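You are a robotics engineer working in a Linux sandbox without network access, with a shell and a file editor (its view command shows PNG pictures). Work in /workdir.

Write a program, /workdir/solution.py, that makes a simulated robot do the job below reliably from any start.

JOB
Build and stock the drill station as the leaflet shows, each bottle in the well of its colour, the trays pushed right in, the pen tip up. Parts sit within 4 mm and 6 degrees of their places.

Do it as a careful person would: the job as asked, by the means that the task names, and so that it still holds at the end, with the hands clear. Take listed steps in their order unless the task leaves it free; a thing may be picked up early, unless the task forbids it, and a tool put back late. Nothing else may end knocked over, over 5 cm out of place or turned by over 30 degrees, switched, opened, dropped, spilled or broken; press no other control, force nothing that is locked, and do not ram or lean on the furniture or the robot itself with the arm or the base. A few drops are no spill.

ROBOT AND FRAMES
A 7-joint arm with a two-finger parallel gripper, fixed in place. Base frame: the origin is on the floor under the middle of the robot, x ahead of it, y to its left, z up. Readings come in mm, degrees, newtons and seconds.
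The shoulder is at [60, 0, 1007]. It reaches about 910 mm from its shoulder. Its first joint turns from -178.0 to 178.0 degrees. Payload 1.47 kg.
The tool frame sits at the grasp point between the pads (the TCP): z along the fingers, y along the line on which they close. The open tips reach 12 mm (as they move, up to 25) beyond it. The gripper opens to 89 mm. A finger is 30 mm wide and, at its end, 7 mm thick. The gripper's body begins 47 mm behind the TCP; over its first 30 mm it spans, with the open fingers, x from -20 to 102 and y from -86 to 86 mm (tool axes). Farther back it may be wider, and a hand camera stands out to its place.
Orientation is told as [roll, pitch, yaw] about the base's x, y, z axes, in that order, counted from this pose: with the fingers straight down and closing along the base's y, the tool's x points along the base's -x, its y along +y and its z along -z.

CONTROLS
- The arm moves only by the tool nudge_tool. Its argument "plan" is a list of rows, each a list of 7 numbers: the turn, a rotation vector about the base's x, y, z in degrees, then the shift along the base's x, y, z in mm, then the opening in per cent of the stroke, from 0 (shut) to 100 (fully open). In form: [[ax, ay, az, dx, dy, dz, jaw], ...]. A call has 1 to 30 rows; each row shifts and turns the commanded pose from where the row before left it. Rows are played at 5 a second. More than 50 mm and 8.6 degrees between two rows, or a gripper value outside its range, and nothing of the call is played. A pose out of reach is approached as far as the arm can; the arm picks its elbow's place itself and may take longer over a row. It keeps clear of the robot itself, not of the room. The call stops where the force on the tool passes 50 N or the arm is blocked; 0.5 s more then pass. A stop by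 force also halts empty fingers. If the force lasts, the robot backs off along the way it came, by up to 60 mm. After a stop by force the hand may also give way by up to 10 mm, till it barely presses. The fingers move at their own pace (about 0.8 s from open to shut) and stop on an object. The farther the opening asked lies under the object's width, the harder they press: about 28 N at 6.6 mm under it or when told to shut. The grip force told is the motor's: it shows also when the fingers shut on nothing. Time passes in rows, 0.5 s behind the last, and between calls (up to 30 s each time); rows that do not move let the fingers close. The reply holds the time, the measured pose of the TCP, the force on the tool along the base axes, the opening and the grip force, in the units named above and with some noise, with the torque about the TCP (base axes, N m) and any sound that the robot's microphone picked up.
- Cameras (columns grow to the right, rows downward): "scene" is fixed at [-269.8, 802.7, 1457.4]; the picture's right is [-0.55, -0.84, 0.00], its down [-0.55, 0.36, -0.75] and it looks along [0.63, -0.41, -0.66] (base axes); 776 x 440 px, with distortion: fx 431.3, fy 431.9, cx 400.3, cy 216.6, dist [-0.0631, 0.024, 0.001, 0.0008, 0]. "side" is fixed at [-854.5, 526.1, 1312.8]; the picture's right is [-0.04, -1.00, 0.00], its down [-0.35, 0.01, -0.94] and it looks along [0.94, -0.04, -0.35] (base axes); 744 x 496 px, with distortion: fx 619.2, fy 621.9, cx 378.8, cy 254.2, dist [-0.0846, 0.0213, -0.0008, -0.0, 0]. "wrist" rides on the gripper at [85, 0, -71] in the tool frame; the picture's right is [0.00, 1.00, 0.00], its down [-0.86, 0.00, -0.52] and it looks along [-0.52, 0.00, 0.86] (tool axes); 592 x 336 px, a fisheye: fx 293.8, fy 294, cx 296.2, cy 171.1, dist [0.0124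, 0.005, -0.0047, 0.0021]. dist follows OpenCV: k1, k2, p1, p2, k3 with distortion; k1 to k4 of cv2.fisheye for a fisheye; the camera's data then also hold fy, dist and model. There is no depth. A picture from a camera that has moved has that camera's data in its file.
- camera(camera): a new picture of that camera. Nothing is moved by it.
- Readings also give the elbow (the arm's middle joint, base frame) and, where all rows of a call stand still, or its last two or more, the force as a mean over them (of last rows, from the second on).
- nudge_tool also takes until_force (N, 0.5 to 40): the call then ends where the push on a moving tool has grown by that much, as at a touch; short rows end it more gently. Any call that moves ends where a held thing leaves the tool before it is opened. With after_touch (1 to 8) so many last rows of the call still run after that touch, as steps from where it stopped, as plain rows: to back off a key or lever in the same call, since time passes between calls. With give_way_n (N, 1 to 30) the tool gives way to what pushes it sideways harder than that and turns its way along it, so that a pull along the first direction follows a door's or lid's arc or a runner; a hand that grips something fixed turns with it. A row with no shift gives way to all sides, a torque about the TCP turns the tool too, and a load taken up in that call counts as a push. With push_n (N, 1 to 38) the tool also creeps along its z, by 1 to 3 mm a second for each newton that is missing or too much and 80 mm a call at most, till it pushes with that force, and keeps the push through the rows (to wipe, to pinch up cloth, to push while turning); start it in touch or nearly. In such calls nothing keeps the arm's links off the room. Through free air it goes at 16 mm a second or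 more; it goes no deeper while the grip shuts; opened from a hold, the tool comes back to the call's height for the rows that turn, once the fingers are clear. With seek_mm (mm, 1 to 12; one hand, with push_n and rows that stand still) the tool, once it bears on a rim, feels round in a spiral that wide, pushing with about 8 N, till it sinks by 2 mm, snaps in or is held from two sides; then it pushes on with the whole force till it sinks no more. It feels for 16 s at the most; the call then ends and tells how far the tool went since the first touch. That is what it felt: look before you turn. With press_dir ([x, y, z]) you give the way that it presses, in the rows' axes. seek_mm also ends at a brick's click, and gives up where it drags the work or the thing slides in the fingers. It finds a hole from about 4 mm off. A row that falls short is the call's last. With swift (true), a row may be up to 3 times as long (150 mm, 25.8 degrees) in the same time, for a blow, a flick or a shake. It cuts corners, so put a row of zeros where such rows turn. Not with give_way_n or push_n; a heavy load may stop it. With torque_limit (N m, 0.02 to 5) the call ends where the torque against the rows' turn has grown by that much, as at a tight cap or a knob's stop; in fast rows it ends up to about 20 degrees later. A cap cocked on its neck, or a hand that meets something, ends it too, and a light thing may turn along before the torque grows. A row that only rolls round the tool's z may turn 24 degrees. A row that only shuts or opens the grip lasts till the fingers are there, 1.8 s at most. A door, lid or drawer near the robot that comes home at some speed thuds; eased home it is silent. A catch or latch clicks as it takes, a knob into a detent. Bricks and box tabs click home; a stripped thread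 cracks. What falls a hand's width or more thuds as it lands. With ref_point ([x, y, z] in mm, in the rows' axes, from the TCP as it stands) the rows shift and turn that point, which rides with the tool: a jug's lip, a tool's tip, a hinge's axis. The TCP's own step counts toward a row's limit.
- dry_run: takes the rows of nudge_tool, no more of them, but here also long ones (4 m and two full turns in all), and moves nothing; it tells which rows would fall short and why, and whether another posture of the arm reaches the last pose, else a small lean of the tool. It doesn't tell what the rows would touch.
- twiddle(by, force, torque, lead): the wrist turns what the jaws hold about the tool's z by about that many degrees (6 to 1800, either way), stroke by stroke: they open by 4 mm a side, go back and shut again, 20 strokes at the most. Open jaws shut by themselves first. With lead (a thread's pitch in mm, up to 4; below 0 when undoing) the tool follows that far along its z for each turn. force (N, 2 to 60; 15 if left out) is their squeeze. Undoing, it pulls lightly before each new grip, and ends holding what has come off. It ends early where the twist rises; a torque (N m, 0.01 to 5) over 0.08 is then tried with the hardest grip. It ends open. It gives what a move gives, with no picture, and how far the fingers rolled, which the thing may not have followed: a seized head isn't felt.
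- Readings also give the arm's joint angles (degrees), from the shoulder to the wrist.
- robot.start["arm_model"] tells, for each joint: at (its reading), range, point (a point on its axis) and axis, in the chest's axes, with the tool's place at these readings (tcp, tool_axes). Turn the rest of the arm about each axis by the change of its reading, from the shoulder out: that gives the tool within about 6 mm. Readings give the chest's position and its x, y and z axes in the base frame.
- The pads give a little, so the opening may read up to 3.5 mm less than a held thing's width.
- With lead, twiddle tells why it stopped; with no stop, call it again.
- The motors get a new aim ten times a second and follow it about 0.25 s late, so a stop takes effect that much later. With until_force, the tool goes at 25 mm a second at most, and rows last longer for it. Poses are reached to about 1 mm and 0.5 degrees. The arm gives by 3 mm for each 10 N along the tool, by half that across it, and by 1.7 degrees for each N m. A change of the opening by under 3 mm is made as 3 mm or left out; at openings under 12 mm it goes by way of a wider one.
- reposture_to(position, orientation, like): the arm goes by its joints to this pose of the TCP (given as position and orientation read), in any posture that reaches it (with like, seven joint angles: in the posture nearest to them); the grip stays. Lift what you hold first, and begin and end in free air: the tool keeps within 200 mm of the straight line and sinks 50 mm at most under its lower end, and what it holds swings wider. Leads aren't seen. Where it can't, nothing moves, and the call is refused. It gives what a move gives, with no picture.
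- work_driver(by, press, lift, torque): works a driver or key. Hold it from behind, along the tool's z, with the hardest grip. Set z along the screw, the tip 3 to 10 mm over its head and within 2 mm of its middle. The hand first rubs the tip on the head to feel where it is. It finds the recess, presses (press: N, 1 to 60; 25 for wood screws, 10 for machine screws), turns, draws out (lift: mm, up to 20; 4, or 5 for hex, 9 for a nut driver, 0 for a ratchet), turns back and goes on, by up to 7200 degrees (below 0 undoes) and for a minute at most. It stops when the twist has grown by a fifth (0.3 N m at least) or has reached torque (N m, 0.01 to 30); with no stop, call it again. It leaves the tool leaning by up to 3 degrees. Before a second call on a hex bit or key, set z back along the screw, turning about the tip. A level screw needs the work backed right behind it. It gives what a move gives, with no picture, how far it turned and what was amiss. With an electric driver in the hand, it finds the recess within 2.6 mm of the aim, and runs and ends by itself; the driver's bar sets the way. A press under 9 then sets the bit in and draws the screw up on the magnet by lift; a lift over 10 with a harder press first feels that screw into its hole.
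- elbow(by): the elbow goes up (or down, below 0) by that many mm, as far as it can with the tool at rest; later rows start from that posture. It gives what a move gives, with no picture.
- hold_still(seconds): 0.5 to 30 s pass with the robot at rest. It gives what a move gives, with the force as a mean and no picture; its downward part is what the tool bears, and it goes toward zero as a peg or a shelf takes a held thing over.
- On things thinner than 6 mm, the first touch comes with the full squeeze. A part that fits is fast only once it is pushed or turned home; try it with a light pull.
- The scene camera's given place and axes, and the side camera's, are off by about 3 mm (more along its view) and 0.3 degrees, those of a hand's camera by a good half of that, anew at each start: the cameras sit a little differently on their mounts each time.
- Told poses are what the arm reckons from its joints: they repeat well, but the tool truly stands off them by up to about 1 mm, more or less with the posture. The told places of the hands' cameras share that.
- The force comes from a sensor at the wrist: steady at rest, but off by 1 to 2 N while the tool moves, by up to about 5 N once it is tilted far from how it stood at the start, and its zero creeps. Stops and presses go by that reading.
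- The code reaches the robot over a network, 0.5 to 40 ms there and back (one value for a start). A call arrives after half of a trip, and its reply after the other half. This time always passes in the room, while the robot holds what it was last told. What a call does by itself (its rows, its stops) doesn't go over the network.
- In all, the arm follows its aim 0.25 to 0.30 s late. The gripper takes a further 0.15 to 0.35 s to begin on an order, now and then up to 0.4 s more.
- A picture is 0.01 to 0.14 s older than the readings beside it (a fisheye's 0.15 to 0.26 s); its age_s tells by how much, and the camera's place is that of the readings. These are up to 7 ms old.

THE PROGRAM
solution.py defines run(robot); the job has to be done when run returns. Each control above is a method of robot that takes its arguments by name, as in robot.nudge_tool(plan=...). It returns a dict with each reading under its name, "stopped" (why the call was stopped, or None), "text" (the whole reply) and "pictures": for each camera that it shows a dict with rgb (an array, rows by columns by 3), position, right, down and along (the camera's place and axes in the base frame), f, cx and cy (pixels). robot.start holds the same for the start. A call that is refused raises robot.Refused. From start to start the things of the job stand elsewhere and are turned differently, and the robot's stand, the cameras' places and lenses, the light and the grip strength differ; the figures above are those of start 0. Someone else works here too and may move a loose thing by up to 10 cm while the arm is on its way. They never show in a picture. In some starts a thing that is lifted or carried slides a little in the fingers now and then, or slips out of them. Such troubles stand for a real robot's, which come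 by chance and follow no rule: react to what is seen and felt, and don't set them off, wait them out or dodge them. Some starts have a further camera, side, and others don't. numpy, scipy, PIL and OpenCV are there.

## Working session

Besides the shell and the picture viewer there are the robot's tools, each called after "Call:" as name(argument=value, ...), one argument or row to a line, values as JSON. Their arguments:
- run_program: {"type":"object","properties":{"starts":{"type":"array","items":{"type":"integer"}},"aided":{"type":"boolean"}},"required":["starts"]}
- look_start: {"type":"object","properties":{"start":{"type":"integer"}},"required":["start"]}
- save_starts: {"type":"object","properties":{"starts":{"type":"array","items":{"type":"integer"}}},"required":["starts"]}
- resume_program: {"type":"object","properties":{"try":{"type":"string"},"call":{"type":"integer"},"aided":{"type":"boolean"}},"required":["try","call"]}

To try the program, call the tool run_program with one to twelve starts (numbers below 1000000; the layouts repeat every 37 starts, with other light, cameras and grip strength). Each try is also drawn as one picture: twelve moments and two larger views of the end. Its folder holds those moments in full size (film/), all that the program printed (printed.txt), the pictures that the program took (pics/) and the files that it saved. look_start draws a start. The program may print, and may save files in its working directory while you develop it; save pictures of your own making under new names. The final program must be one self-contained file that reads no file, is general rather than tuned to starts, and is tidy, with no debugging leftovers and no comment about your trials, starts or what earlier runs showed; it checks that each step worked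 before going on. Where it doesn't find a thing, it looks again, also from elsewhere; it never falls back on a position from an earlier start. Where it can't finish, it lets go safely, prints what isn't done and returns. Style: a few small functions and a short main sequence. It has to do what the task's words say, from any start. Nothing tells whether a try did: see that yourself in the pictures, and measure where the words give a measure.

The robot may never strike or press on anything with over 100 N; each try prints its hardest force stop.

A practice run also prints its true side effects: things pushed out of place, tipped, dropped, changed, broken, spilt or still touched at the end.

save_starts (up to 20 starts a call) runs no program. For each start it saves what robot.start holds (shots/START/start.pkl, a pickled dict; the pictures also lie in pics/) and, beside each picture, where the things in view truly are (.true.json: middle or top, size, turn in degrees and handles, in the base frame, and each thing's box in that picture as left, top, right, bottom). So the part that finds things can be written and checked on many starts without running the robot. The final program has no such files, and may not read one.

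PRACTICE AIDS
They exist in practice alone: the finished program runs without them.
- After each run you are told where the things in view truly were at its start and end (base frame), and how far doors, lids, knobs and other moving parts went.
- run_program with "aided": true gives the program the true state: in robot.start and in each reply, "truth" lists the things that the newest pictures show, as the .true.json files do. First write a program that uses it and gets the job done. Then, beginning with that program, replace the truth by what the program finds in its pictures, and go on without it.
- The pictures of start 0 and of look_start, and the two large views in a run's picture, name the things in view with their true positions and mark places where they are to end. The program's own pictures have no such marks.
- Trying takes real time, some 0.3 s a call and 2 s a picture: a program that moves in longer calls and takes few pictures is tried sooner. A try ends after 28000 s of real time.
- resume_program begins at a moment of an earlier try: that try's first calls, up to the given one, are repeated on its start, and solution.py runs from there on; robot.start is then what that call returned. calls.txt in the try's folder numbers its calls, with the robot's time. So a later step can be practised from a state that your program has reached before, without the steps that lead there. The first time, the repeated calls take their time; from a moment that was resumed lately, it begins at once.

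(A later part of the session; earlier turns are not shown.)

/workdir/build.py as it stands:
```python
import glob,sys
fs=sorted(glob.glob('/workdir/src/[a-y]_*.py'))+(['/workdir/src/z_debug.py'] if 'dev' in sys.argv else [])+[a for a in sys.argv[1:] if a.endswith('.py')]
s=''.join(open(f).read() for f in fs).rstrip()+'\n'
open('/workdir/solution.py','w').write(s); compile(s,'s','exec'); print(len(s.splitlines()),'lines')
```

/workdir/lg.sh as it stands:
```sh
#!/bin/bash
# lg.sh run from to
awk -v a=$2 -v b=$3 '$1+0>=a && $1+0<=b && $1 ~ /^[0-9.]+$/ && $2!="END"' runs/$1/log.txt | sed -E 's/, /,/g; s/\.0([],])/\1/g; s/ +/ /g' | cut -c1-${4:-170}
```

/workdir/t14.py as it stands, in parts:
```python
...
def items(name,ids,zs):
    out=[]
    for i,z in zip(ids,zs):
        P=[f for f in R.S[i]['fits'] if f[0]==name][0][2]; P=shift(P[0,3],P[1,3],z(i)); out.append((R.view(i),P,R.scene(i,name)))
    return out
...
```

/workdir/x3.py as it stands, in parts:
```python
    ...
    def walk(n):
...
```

View /workdir/a.png

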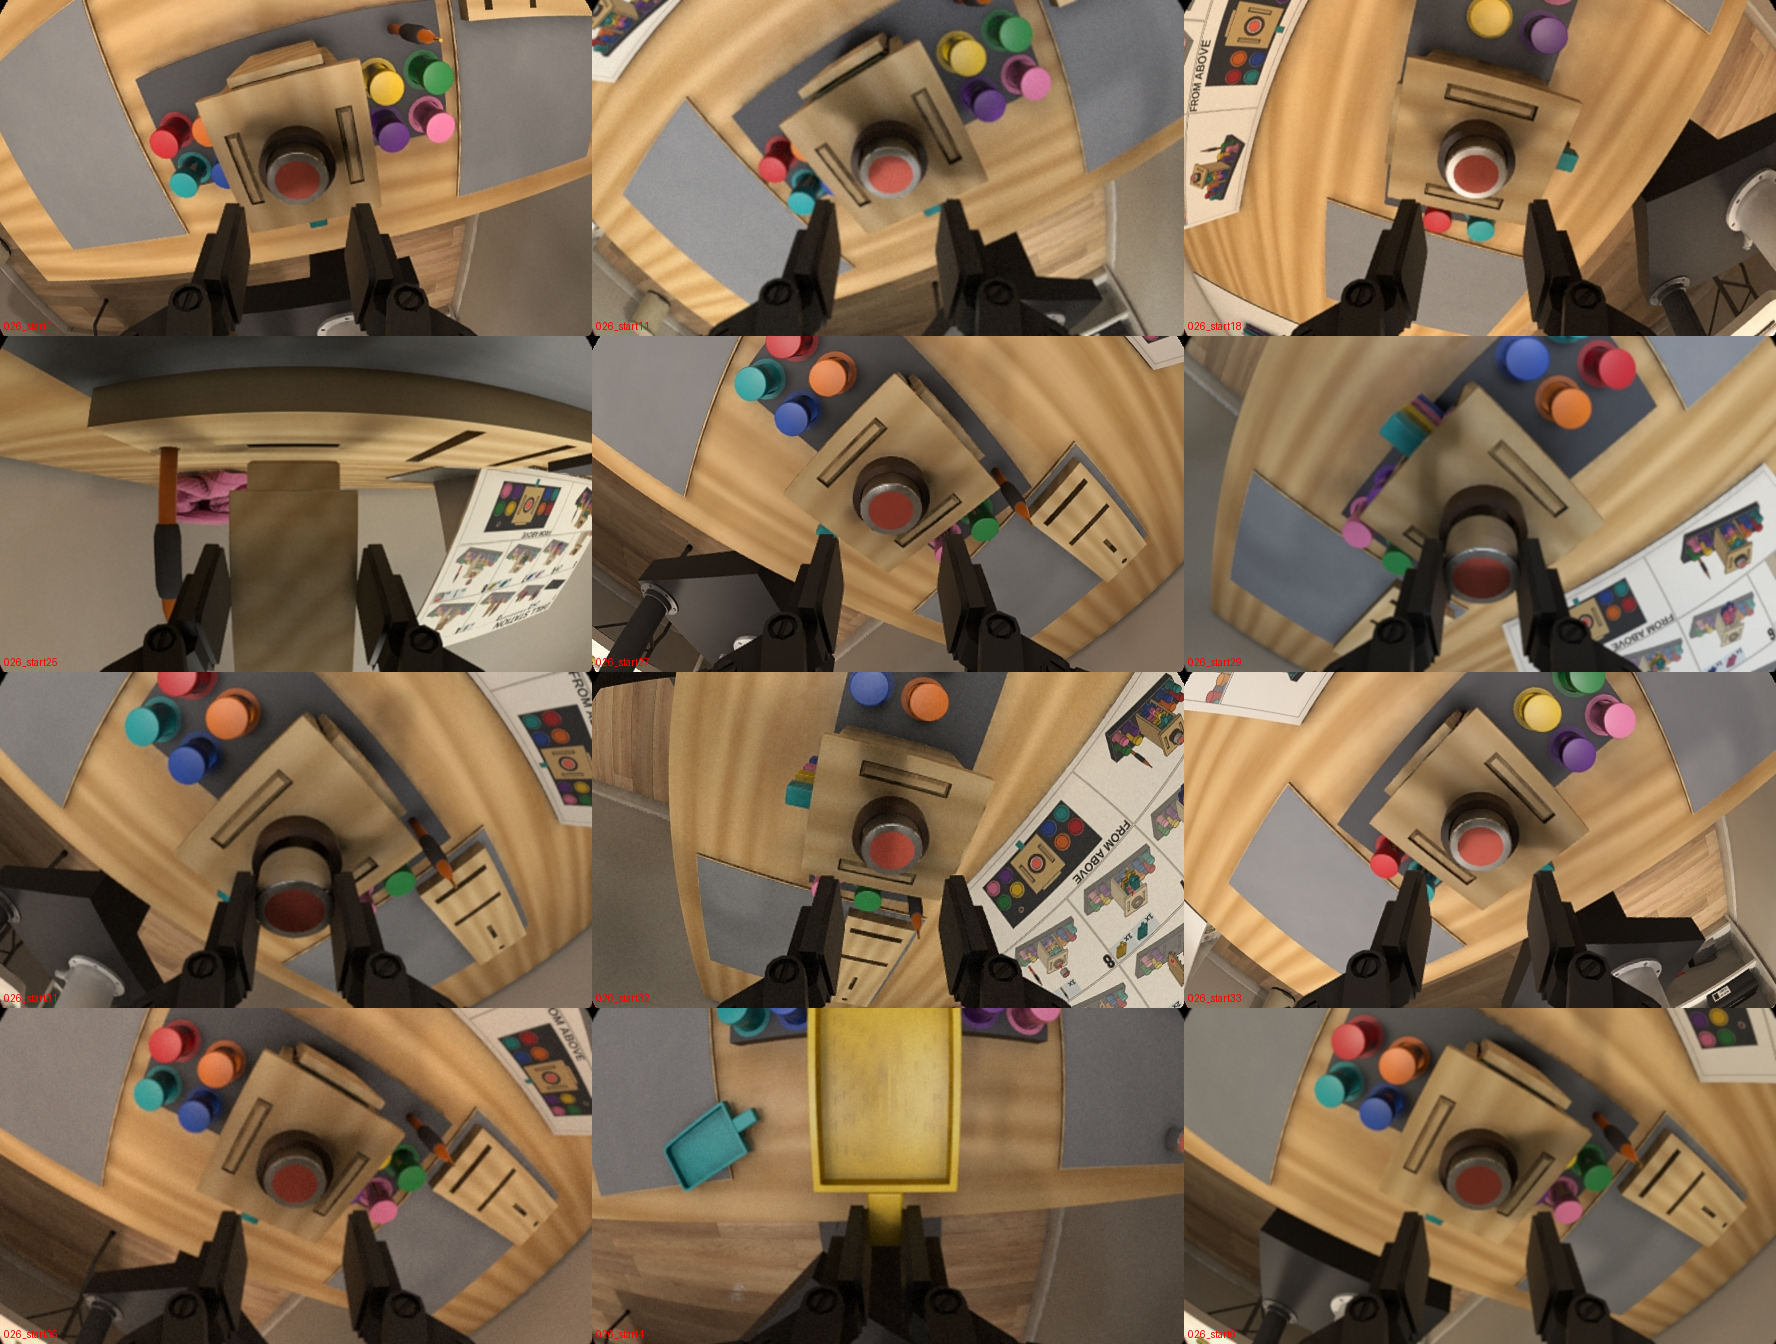

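```bash
cd /workdir && ls runs/026_start4/pics | wc -l; for s in 4 1 29 11 6 18 35; do echo "== $s"; grep -E "SETBACK|ONWARD|RAKE|PLAN none|INSERT.*False|MISFIT.*None" runs/026_start$s/log.txt | cut -c1-150; done; echo; grep -h INSERT runs/026_*/log.txt | awk '{print $NF}' | sort -n | uniq -c | tr '\n' ';'; echo; grep -h MISFIT runs/026_*/log.txt | awk '{for(i=3;i<=NF;i++) if($i ~ /^[0-9.]+$/ || $i=="None"){ if($i=="None" || $i>0.55) print; break}}'
```

```text
260
== 4
 819.1 SETBACK the back slipped out of the fingers
 899.5 SETBACK the fingers missed the roof
== 1
 854.6 SETBACK the pink tray is not where it was
 980.3 SETBACK the yellow tray has shifted in the fingers
 981.9 ONWARD final [0.0, 41.0, 52.0] lean 7
 983.8 SETBACK the yellow tray has shifted in the fingers
 985.3 ONWARD final [0.0, 41.0, 52.0] lean 14
1019.3 MISFIT yellow tray None [-0.0, 41.0, 52.0]
== 29
 453.1 SETBACK the blue bottle slipped out of the fingers
 671.4 SETBACK the left side has shifted in the fingers
 673.2 ONWARD final [-33.0, -8.0, 0.0] lean 0
 972.8 SETBACK the yellow tray slipped out of the fingers
== 11
 551.8 SETBACK the pink bottle slipped out of the fingers
== 6
 503.6 SETBACK the purple bottle has shifted in the fingers
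 505.6 ONWARD final [76.0, -43.0, -16.0] lean 0
 957.4 MISFIT yellow tray None [0.0, 41.0, 52.0]
1027.5 MISFIT teal tray None [0.0, 41.0, 73.0]
== 18
 734.4 SETBACK the blue tray has shifted in the fingers
 735.9 ONWARD final [0.0, 41.0, 10.0] lean 14
== 35
 247.1 SETBACK the yellow bottle has shifted in the fingers
 249.8 ONWARD PARK [51.8, -95.4, -7.7] lean 0
1046.2 MISFIT teal tray None [0.0, 41.0, 73.0]
1108.7 SETBACK the wax pot is not where it was

     12 6;     43 7;     62 8;     21 9;     35 10;     22 11;      4 12;     12 13;      2 14;      1 34;      1 60;      1 61;      1 63;      1 65;      1 70;      1 72;      1 74;      1 75;
1019.3 MISFIT yellow tray None [-0.0, 41.0, 52.0]
1117.5 MISFIT pen 2.95 [96.9, 45.2, 9.1]
1786.0 MISFIT teal tray None [-0.0, 41.0, 73.0]
1046.2 MISFIT teal tray None [0.0, 41.0, 73.0]
 957.4 MISFIT yellow tray None [0.0, 41.0, 52.0]
1027.5 MISFIT teal tray None [0.0, 41.0, 73.0]
```

```bash
cd /workdir && grep -l "MISFIT pen 2.95" runs/026_*/log.txt; R=$(dirname $(grep -l "MISFIT pen 2.95" runs/026_*/log.txt)); R=${R#runs/}; ./lg.sh $R 1095 1160 150; echo ======; ./lg.sh 026_start4 800 965 140 | grep -v -E "swing"
```

```text
runs/026_start11/log.txt
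1095.5 swing [174.1,52.7,152.9] err [] [] F [0.7,0.4,0.7] w 13.6 J[28,34,3,81,10,55,-46] dJ 1 
1096.4 swing [138.2,47.2,151.6] err [] [] F [0.5,0.1,0.7] w 13.6 J[30,32,3,84,11,54,-54] dJ 1 
1097.3 swing [103.1,39.4,151.1] err [0.5,-0.1,-0.5] [-0.2,0.1,-0.2] F [0.3,-0.5,1] w 13.6 J[33,30,3,87,13,54,-61] dJ 1 
1098.9 fit tried pen pic 102 score 0.81 d [0.1,0.5,0.5] [0.6,0.6,-0.1]
1098.9 fit track_base base pic 102 score 0.75 d [0.3,-0.1,-0] [-0,-0,-0.1]
1099.9 glide [102.1,39.9,151.4] err [0.2,0.6,-0.2] [0.1,0.1,-0.2] F [0.7,-0.2,0.6] w 13.6 J12,-60 
1103.0 glide [101.5,39.6,88] err [-0.5,0.2,-0.5] [0.1,0.1,-0.2] F [0.7,-0.2,0.1] w 13.6 J12,-62 6 
1103.8 fit tried pen pic 103 score 0.78 d [0.1,0.2,0.4] [-0.3,-0.4,0.1]
1103.8 fit track_base base pic 103 score 0.76 d [0.1,0.1,0] [-0,-0,-0]
1104.8 glide [101.7,39.2,82.5] err [-0.4,0.2,-0.6] [0.1,-0.2,-0.1] F [0.7,0,0.3] w 13.6 J13,-62 
1109.1 glide [102.3,39.2,76.4] err [0.2,0.2,0.9] [-0.1,0.2,-0] F [1.3,1.1,0.4] w 13.6 J13,-62 3 
1112.3 glide [102.3,39.3,66] err [0.2,0.3,2.8] [-0.2,0.2,0] F [0,0.5,4.4] w 13.6 J13,-63 5 
1112.3 INSERT lower_in True to go -1.1 took 8
1113.4 grip 23.4 -> 23.2 0.0 F [0.3,-0.3,0.4]
1114.8 glide [102.4,38.8,88.9] err [0.3,-0.2,0.7] [-0.2,0.2,0] F [0.7,0.2,0.3] w 23.2 J12,-62 
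1116.0 glide [102.6,38.4,147.3] err [0.5,-0.6,0.1] [-0.2,0.2,-0.1] F [0.3,0.2,0.5] w 23.2 J11,-60 
1117.5 fit track_base base pic 104 score 0.73 d [-0,-0.1,-0] [0,-0,0.2]
1117.5 fit misfit pen pic 104 score 0.39 d [0.3,-0.6,0.4] [0.5,0.3,-0]
1117.5 fit misfit pen pic 104 score 0.42 d [-0.7,0.5,0.1] [0.2,-0.2,-0]
1117.5 fit misfit pen pic 104 score 0.46 d [-1.7,1.5,-0.4] [-0.4,-0.8,0]
1117.5 MISFIT pen 2.95 [96.9,45.2,9.1]
1119.6 swing [87.3,-38.8,164.1] err [-0.5,0.1,-0.2] [0.3,0,-0.2] F [0.4,0.3,0.6] w 23.2 J[41,6,-2,138,-0,-4,-4] dJ 1 
1121.4 grip 89.0 -> 88.8 0.1 F [0.5,-0.4,0.4]
1122.1 fit track_base base pic 105 score 0.81 d [-0.2,-0.5,-0] [-0,-0,0]
1122.1 fit misfit pen pic 105 score 0.59 d [0.2,-0.7,-0.1] [0.7,-0.1,0]
1122.1 MISFIT pen 0.19 [98.3,43.8,-2.6]
1122.1 PLAN wax pot lean 0/0 cost 3.2 w 32.4 [7,21,0,113,0,46,39] [48,25,0,86,-0,69,33]
1124.3 grip 48.4 -> 48.8 0.0 F [0.2,-0.3,0.4]
1126.1 swing [360.4,-180.9,71.6] err [0.2,-0.5,0.3] [0.2,0.1,-0.1] F [0.4,0,0.9] w 48.8 J[8,21,-0,113,1,46,39] dJ 1 
1127.6 fit take wax pot pic 106 score 0.81 d [-0.9,-0.2,-0.1] [0,0,0.8]
1128.5 glide [358.8,-180.4,71.4] err [-0.5,0.3,0.1] [0.2,-0.1,-0.2] F [0.7,-0.1,0.6] w 48.8 J0,38 
1130.0 glide [359,-180.3,55.2] err [-0.3,0.3,0] [0.2,0,-0.2] F [0.4,0.1,0.7] w 48.8 J0,38 5 
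1130.8 fit take wax pot pic 107 score 0.84 d [-0.3,0,-0.2] [0,0,1.1]
1131.6 glide [358.9,-180.4,55.2] err [-0.1,0.3,0] [0.2,-0,-0.2] F [-0.1,0,0.9] w 48.8 J0,37 
1133.6 glide [358.6,-180.5,29.3] err [-0.3,0.1,0.3] [0.1,0,-0.3] F [0.3,0.3,1.1] w 48.8 J0,37 5 
1135.5 glide [358.1,-180.4,22.7] err [-0.9,0.3,-0.3] [0.2,0.1,-0.3] F [0.3,-0.1,1.1] w 48.8 J0,37 3 
1136.7 grip 0 -> 32.8 27.9 F [0.3,0.1,0.9]
1138.7 glide [358.9,-180.2,43.3] err [-0.1,0.4,0.3] [0.2,0.1,-0.3] F [0.3,-0.1,0.1] w 32.8 J0,37 
1139.7 glide [358.6,-180.7,71.3] err [-0.4,-0.1,0.3] [0.1,0,-0.3] F [0.5,0.2,0.5] w 32.8 J0,37 
1140.6 swing [335.1,-154.1,81.2] err [] [] F [1,0.1,0.5] w 32.8 J[10,21,1,111,-0,48,38] dJ 2 
1141.4 swing [309.5,-129.1,91.1] err [] [] F [0.4,0.1,0.7] w 32.8 J[15,22,0,108,-0,50,37] dJ 0 
1142.3 swing [280.3,-106.4,101.2] err [] [] F [0,0.3,0.4] w 32.8 J[17,22,2,106,-1,52,37] dJ 2 
1143.1 swing [251.2,-84.8,111.9] err [] [] F [0.4,-0.1,0.2] w 32.8 J[22,23,-0,103,0,54,36] dJ 0 
1144.0 swing [219,-66.4,122.5] err [] [] F [1.3,-0.7,0.8] w 32.8 J[25,23,2,101,-0,56,36] dJ 2 
1144.9 swing [184.7,-49.1,133.1] err [] [] F [0.7,-0.1,0.3] w 32.8 J[30,23,0,99,0,58,35] dJ 0 
1145.8 swing [150.1,-35.5,144.1] err [] [] F [0.7,-0.1,0.8] w 32.8 J[32,24,2,96,-1,60,36] dJ 2 
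1146.6 swing [114.8,-24.8,155.4] err [] [] F [0.4,0,0.5] w 32.8 J[37,24,0,94,-0,62,35] dJ 1 
1147.5 swing [77.1,-15.9,166.3] err [] [] F [0.6,-0.1,0.9] w 32.8 J[39,24,2,91,-1,64,35] dJ 2 
1148.3 swing [38.1,-10.5,177.3] err [] [] F [0.4,0.5,0.5] w 32.8 J[44,25,1,89,-1,67,34] dJ 1 
1149.2 swing [0.3,-8,188.7] err [0.3,-0,-0.2] [-0.2,-0.1,0.1] F [0.3,0,0.6] w 32.8 J[46,25,3,86,-1,69,34] dJ 3 
1150.7 fit tried wax pot pic 108 score 0.84 d [0.2,-1,0.2] [0.2,-0.1,-0]
1150.7 fit track_base base pic 108 score 0.87 d [0.2,0.6,-0] [-0,-0,-0.1]
1151.7 glide [-0.8,-7.2,189.2] err [-0.3,0.3,0.2] [0.1,-0.1,0.1] F [0.5,0,0.7] w 32.8 J-1,34 
1153.5 glide [-0.8,-7.4,160] err [-0.3,0.1,-0.4] [0.1,-0.2,0.1] F [0.6,0.1,0.4] w 32.8 J-1,34 6 
1154.2 fit tried wax pot pic 109 score 0.90 d [0.7,0.3,0.5] [0.4,-0.3,-0]
1154.2 fit track_base base pic 109 score 0.78 d [-0,0.1,-0] [-0,-0,-0]
1155.3 glide [-1.6,-7.8,154.5] err [-0.6,-0.1,-0.4] [0.3,0.1,0.2] F [0.3,-0.3,0.7] w 32.8 J-1,34 
======
 801.3 grip 22 -> 22.4 0.1 F [0.2,0,0.6]
 805.0 fit take back pic 71 score 0.82 d [-0.3,0.7,0.1] [-0,0,0]
 805.8 glide [324.2,78,163.1] err [0,-0.6,-0] [-0,0.1,-0.3] F [-0.1,0.2,0.1] w 22.4 J-10,-114 
 807.7 glide [323.7,78.8,134.8] err [-0.4,0.3,-0.4] [0.1,0,-0.3] F [0.4,0.4,0.1] w 22.4 J-10,-113 5 
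 808.5 fit take back pic 72 score 0.86 d [0.3,0.2,-0] [0,0,0.1]
 809.3 glide [323.6,78.7,134.5] err [-0.8,0,-0.7] [-0,0.1,0.1] F [0.4,0.3,0.2] w 22.4 J-10,-113 
 813.5 glide [324.3,78.2,109.6] err [-0.1,-0.4,0.4] [-0,0.1,0.1] F [0.1,0.2,0] w 22.4 J-10,-113 5 
 815.4 glide [324.7,78.4,102.9] err [0.3,-0.3,-0.3] [-0,0.1,0.1] F [-0.2,-0.1,0.2] w 22.4 J-10,-113 3 
 816.5 grip 0 -> 5.9 27.5 F [0,0,-0.2]
 818.4 TEXT stopped in row 7: the held thing left the tool; the commanded pose is now the measured one
 818.4 glide [324.4,78,124] err [-0,-0.7,0.8] [0.1,0.1,-0.3] F [0,0.5,-0.2] w 0.0 J-10,-113 STOP 7: the held thing left the tool; the comman
 819.1 grip 0 -> 0.0 21.0 F [0,0.4,-0.2]
 819.1 SETBACK the back slipped out of the fingers
 820.3 grip 10.0 -> 10.1 0.0 F [0,0.6,-0.3]
 821.8 glide [324.4,78.4,167.4] err [0.1,0.4,-0.6] [-0.1,-0,-0] F [-0.3,0.6,0] w 10.1 J-10,-114 
 824.3 grip 89.0 -> 88.8 0.1 F [0.4,0,0.3]
 832.7 search back 3 ([328,77.7,-0.3],'yaw -178 tilt 0.0 score 0.77')
 832.7 PLAN back lean 10/10 cost 5.2 w 6.0 [19,45,-2,62,-8,68,-115] [48,21,-1,85,-10,75,-83]
 835.5 grip 22 -> 22.1 0.1 F [0.3,0.4,0.3]
 840.2 fit take back pic 76 score 0.89 d [0.4,0.7,0] [-0,0,0.3]
 841.0 glide [323.3,78.1,150.3] err [-0.8,-0.1,-0.3] [-0,0.2,0.1] F [0.2,0.4,0] w 22.1 J-9,-114 
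 844.5 glide [324,77.8,134.5] err [-0.1,-0.4,-0.2] [0,-0.2,-0.2] F [0.2,0.5,0] w 22.1 J-10,-113 5 
 845.3 fit take back pic 77 score 0.89 d [-0.3,0.1,0.2] [-0,0,0]
 846.0 glide [324,77.8,134.5] err [0.2,-0.5,-0.2] [0,-0.2,-0.2] F [0,0.5,0.4] w 22.1 J-10,-113 
 848.0 glide [324.2,78,108.4] err [0.3,-0.3,-0.4] [-0.1,-0.2,-0.1] F [0.2,0.4,-0.2] w 22.1 J-10,-112 5 
 849.9 glide [324.6,77.7,102.1] err [0.8,-0.6,-0.7] [0,-0.2,-0.2] F [0,0.6,0.2] w 22.1 J-10,-112 3 
 851.3 grip 0 -> 5.9 26.9 F [0.2,0.3,0.3]
 853.2 glide [323.9,78.1,122.6] err [0,-0.2,-0.2] [0,-0.2,-0.2] F [0,0.5,-0.3] w 5.9 J-10,-113 
 854.1 glide [324,77.9,151] err [0.1,-0.4,0.2] [-0.1,-0.1,-0.1] F [0.2,0.9,-0.5] w 5.9 J-10,-113 
 865.3 fit tried back pic 78 score 0.86 d [-0.5,0.7,0.4] [0,-0.1,0.1]
 865.3 fit track_base base pic 78 score 0.87 d [-0.3,-0.4,-0] [-0,0,-0.1]
 866.2 glide [-3,43.6,234.5] err [-0,-0.7,-0.5] [0,0.1,0.3] F [0.4,0.7,-0.2] w 5.9 J-11,-82 
 871.4 glide [-3,44.5,122.3] err [0,0.2,-0.5] [0,0.1,0.3] F [0.2,0.7,0] w 5.9 J-13,-79 6 
 872.1 fit tried back pic 79 score 0.91 d [-0.3,0.2,0.1] [0,-0,0.4]
 872.1 fit track_base base pic 79 score 0.87 d [0.3,0.2,0] [0,0,-0.1]
 873.0 glide [-2.4,44.1,117.7] err [0.2,-0.1,0.1] [0.2,0.1,0] F [0.6,0.6,0] w 5.9 J-13,-78 
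 875.8 glide [-2.6,44.6,109.7] err [0.1,0.4,-0.4] [0.1,0.1,-0] F [0.1,0.8,-0.3] w 5.9 J-11,-78 3 
 878.9 glide [-2.8,44.8,101.8] err [-0.1,0.6,2.8] [0.2,-0,0] F [0.4,0.9,1] w 5.9 J-12,-78 5 STOP 12
 878.9 INSERT lower_in True to go 0.2 took 7
 880.2 grip 16 -> 16.0 0.0 F [0.2,0.7,0.3]
 881.6 glide [-2.9,43.9,126.8] err [-0.1,-0.9,-0] [0,0.1,0] F [0.2,0.5,0.1] w 16.0 J-11,-79 
 883.3 glide [-2.7,44.1,234.2] err [0,-0.7,0.4] [0,0.1,0] F [0.4,0.5,0.3] w 16.0 J-10,-81 
 884.0 fit track_base base pic 80 score 0.84 d [-0.3,-0.1,-0] [-0,0,0.1]
 884.0 fit misfit back pic 80 score 0.95 d [0.3,0.7,0.3] [0.5,0,0.1]
 884.0 MISFIT back 0.2 [0.3,46,0.3]
 884.0 PLAN roof lean 0/0 cost 2.3 w 44.0 [17,21,-0,114,-0,45,32] [43,12,-0,107,-0,61,60]
 885.9 grip 60 -> 60.5 0.0 F [0.3,0.6,0.2]
 890.4 fit take roof pic 81 score 0.95 d [0.5,0,0.6] [-0,0,0]
 891.2 glide [233.4,-60.4,65.8] err [-0.1,0.4,0.1] [-0.2,-0,0.2] F [0.3,0.2,0.3] w 60.5 J0,31 
 892.5 glide [233.4,-60.4,50.2] err [-0.1,0.3,-0.1] [-0.2,-0,0.2] F [0.3,0.5,0.6] w 60.5 J0,31 5 
 893.3 fit take roof pic 82 score 0.92 d [0.3,0.2,0] [-0,0,-0.1]
 894.1 glide [233.4,-60.4,50.5] err [-0.4,0.1,0.2] [-0.2,-0,0.2] F [0.4,0.4,0.5] w 60.5 J0,31 
 896.0 glide [233.4,-60.6,24.8] err [-0.4,-0,0.4] [-0.2,-0,0.2] F [0.4,0.1,0.1] w 60.5 J0,31 5 
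 898.0 glide [233.4,-60.6,17.6] err [-0.4,-0,-0.8] [-0.2,-0,0.2] F [0.5,0.2,0.3] w 60.5 J0,31 3 
 899.5 grip 0 -> 0.0 22.8 F [0.4,0.1,0.2]
 899.5 SETBACK the fingers missed the roof
 900.6 grip 10.0 -> 10.1 0.1 F [0.3,0.1,0.3]
 904.2 glide [233.7,-60.6,168.7] err [-0.1,-0,0.4] [-0.2,-0,0.2] F [0.4,0.4,0.3] w 10.1 J0,31 
 909.3 grip 89.0 -> 88.5 0.1 F [0.3,0.1,0.3]
 916.9 search roof 3 ([263.8,-120.3,-16],'yaw 1 tilt 0.0 score 0.92')
 916.9 PLAN roof lean 0/0 cost 0.7 w 44.0 [10,15,-0,123,-0,42,42] [43,12,-0,107,-0,61,75]
 919.6 grip 60 -> 59.6 0.1 F [0.4,0.1,0.3]
 922.2 fit take roof pic 86 score 0.95 d [0.5,0,0.3] [-0,0,-0]
 923.0 glide [264.2,-119.8,66.1] err [-0.1,0.4,0.2] [0.2,0.2,-0.2] F [0.4,0.5,0.5] w 59.6 J0,41 
 924.4 glide [264.1,-120.4,50.4] err [-0.2,-0.2,0.1] [0,0.2,-0.2] F [0.3,0.2,0.5] w 59.6 J0,41 5 
 925.1 fit take roof pic 87 score 0.94 d [-0.1,0,0.1] [-0,0,-0]
 925.9 glide [264.2,-120.3,50.7] err [-0.1,-0.1,0.4] [0.1,0.2,-0.1] F [0.4,0.2,0.6] w 59.6 J0,41 
 927.9 glide [264.1,-119.7,24.4] err [-0.2,0.5,0] [0,0.2,-0.1] F [0.5,0.4,0.3] w 59.6 J0,41 5 
 929.8 glide [264.1,-120,18.6] err [-0.2,0.2,0.2] [0,0.2,-0.1] F [0.4,0.5,0.3] w 59.6 J0,41 3 
 931.7 grip 0 -> 42.3 27.5 F [0.3,0.4,0.3]
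 933.6 glide [263.8,-120.1,38.3] err [-0.5,0.1,-0.1] [0.1,0.2,-0] F [0.7,0.3,-0.1] w 42.3 J0,41 
 934.6 glide [263.6,-120.8,66.5] err [-0.7,-0.6,0.1] [0.1,0.2,-0] F [0.5,0,-0.4] w 42.3 J0,41 
 945.2 fit tried roof pic 88 score 0.92 d [-0.2,-0.1,-0.1] [0,-0.1,-0.1]
 945.2 fit track_base base pic 88 score 0.95 d [0.3,-0.1,-0] [-0,0,0.2]
 946.1 glide [-0.2,-8.2,175.2] err [-0.3,-0.3,-0.2] [0.1,-0,-0.1] F [0.3,0.3,0] w 42.3 J0,75 
 948.1 glide [0.3,-8,143.8] err [0.2,-0,-0.1] [0.1,-0,-0.1] F [0.3,0.6,-0.1] w 42.3 J0,75 6 
 948.8 fit tried roof pic 89 score 0.91 d [0.1,0.2,-0.1] [0,-0.1,0]
 948.8 fit track_base base pic 89 score 0.91 d [0.2,0.2,-0] [0,0,-0.1]
 949.8 glide [-0.2,-7.5,139.3] err [-0.3,0.6,0.4] [0.2,-0.1,-0] F [0.6,0,-0.2] w 42.3 J0,75 
 953.5 glide [0.2,-8.3,132.2] err [0.1,-0.2,1] [0.2,-0.1,-0] F [0.5,0.3,-0.2] w 42.3 J0,75 3 
 955.7 glide [0.1,-7.9,128.7] err [0,0.2,4.8] [0.3,-0.1,-0.1] F [0.7,0.4,0.5] w 42.3 J0,75 5 STOP 8
 955.7 INSERT lower_in True to go 0.8 took 7
 956.8 grip 54 -> 54.0 0.0 F [0.5,0.5,0.3]
 958.1 glide [0.4,-8.1,153.5] err [0.3,-0.3,-0.2] [0,0,0] F [0.5,0.6,0.1] w 54.0 J0,75 
 958.9 glide [0.4,-8.1,176.1] err [0.3,-0.3,-0.6] [-0.2,0,0] F [0.1,0.4,0.3] w 53.5 J0,75 
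 959.6 fit track_base base pic 90 score 0.87 d [0.3,0.2,0] [0,0,-0.3]
 959.6 fit misfit roof pic 90 score 0.87 d [0.3,-0.1,0.7] [-0,0.4,0.3]
 959.6 MISFIT roof 0.2 [0.2,-8.1,94.2]
 959.6 PLAN blue tray lean 15/15 cost 11.0 w 13.8 [56,20,11,122,-19,25,-146] [92,-46,-48,155,-45,52,-145]
 961.8 grip 29.8 -> 30.0 0.2 F [0.1,0.5,0.1]
```

```bash
cd /workdir && python build.py && awk 'length>120 {print FILENAME":"FNR": "length}' src/[a-g]_*.py; python - <<'E'
import ast,re,collections
s=open('solution.py').read(); t=ast.parse(s)
names=collections.Counter(re.findall(r'[A-Za-z_]\w*',s))
print([n for n,c in names.items() if c==1 and (n.isupper() or '_' in n)])
for n in ast.walk(t):
    if isinstance(n,(ast.FunctionDef,ast.ClassDef)) and names[n.name]==1: print('unused',n.name)
    if isinstance(n,ast.ImportFrom):
        for a in n.names:
            if names[a.name]==1: print('unused import',a.name)
L=[(n.end_lineno-n.lineno+1,n.name) for n in ast.walk(t) if isinstance(n,ast.FunctionDef)]
print(len(L),sorted(L)[::-1][:22])
E
python -m pyflakes solution.py 2>&1 | head; cat ed.py; cat t8.py
```

```text
1643 lines
src/b_parts.py:59: 121
src/b_parts.py:129: 122
src/b_parts.py:164: 130
src/b_parts.py:166: 126
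src/b_parts.py:173: 124
src/b_parts.py:178: 124
src/d_arm.py:100: 121
src/e_bench.py:12: 121
src/f_plan.py:166: 123
['as_rotvec', 'unravel_index', 'TCP', 'default_rng', 'COLOR_RGB2HSV', 'INTER_LINEAR', 'BORDER_REPLICATE', 'multivariate_normal', 'from_rotvec', 'broadcast_arrays', 'arm_model', 'tool_axes', 'from_euler', 'gripper_width', 'as_euler', 'reposture_to', 'nudge_tool']
unused run
167 [(37, 'route'), (35, 'candidates'), (31, 'deliver'), (26, 'assemble'), (25, 'raking'), (24, 'sweep'), (23, 'take'), (21, 'regauge'), (20, '__init__'), (19, 'search'), (18, 'fit'), (17, 'travel'), (17, 'solve'), (17, 'measure_base'), (17, 'evidence'), (16, 'move'), (16, 'grope'), (16, 'clearance'), (15, 'survey'), (15, 'seated'), (15, 'rakes'), (15, 'look')]
python3.13: No module named pyflakes
def sub(f,a,b,n=1):
    f='/workdir/src/'+f; s=open(f).read(); assert s.count(a)==n,(f,a,s.count(a)); open(f,'w').write(s.replace(a,b))
def between(f,a,b,new):
    f='/workdir/src/'+f; s=open(f).read(); i=s.index(a); j=s.index(b,i+1) if b else len(s); open(f,'w').write(s[:i]+new+s[j:])
from dev import *
import time
class R: 
    def __init__(s,k): s.start=load(k)
LF=pickle.load(open('leaflets.pkl','rb'))
def world(s):
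    bench=Bench(R(s)); steps=leaflet_steps(); T=truth(s); N={p.name:p for p,_ in steps}
    b=[t for t in T if t['name']=='station base'][0]; bench.base.pose=shift(*b['centre'][:2],762)@turn(z=b['yaw'])
    sides=sorted([t for t in T if 'side' in t['name']],key=lambda t:norm(np.array(t['centre'])-b['centre']))
    for n,t in zip(('left side','right side'),sides): N[n].pose=shift(*t['centre'][:2],762)@turn(z=t['yaw'])@shift(-3)
    rack=rack_part(); rack.pose=N['left side'].pose@shift(90); N['back'].pose=rack.pose@shift(40); N['pen'].pose=rack.pose@shift(100)
    for t in T:
        w=t['name'].split(); c=t['centre']
        if w[-1]=='tray': N[w[0]+' tray'].pose=shift(*c[:2],746)@turn(z=t['yaw'])@shift(0,60)
        if w[-1]=='roof': N['roof'].pose=shift(*c[:2],746)@turn(z=t['yaw'])
        if w[-1]=='bottle':
            p=N[w[0]+' bottle']
            if c[2]>762: p.pose=shift(*c[:2],746)
            else:
                out=np.sign((inv(bench.base.pose)@np.r_[c,1])[0]); p.pose=shift(*c)@turn(z=b['yaw']+(0 if out>0 else 180))@turn(y=90)@shift(z=-25.4)
    L=leaflet_part(); L.pose=LF[s] if s not in(2,34) else None
    bench.things+=[p for p,_ in steps]+[rack,L]
    return bench,steps
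if __name__=='__main__':
  ONLY=[a for a in sys.argv[1:] if not a.isdigit()]
  for s in [int(a) for a in sys.argv[1:] if a.isdigit()]:
    bench,steps=world(s); t0=time.time(); out=[]
    for p,seat in steps:
        if p.pose is not None and (len(ONLY)==0 or any(o in p.name for o in ONLY)):
            for leg in range(3):
                try:
                    pl=Planner(bench,p).move(seat)
                    r1=bench.route(pl.start); bench.arm.joints=pl.start; bench.held=p; bench.hold=inv(pl.grip.tool); bench.arm.opening=pl.grip.width
                    r2=bench.route(pl.end); bench.arm.joints=pl.end; bench.held=None
                except Setback as e: out.append(f'!!{p.name}:{e}'); bench.held=None; break
                if pl.cost>5 or pl.seat is not seat or len(r1)>3 or len(r2)>3: out.append('%s%s %d/%d c%.0f%s%s'%(p.name.replace(' bottle','').replace(' tray','T').replace(' side',''),'' if pl.seat is seat else '[PARK]',lean(pl.taking.tool),lean(pl.placing.tool),pl.cost,('F' if abs(pl.start[4])>100 else '')+('f' if abs(pl.end[4])>100 else '')+('H' if 'tray' in p.name and pl.grip.tool[1,0]<0 else ''),'' if len(r1)+len(r2)==2 else ' v%d%d'%(len(r1),len(r2))))
                if ONLY: out.append(str(pl.end.round().astype(int).tolist()))
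                p.pose=bench.base.pose@pl.goal
                if pl.seat is seat: break
        p.pose=bench.base.pose@seat.pose
    print(s,'%.0fs'%(time.time()-t0),' | '.join(out),flush=True)
```

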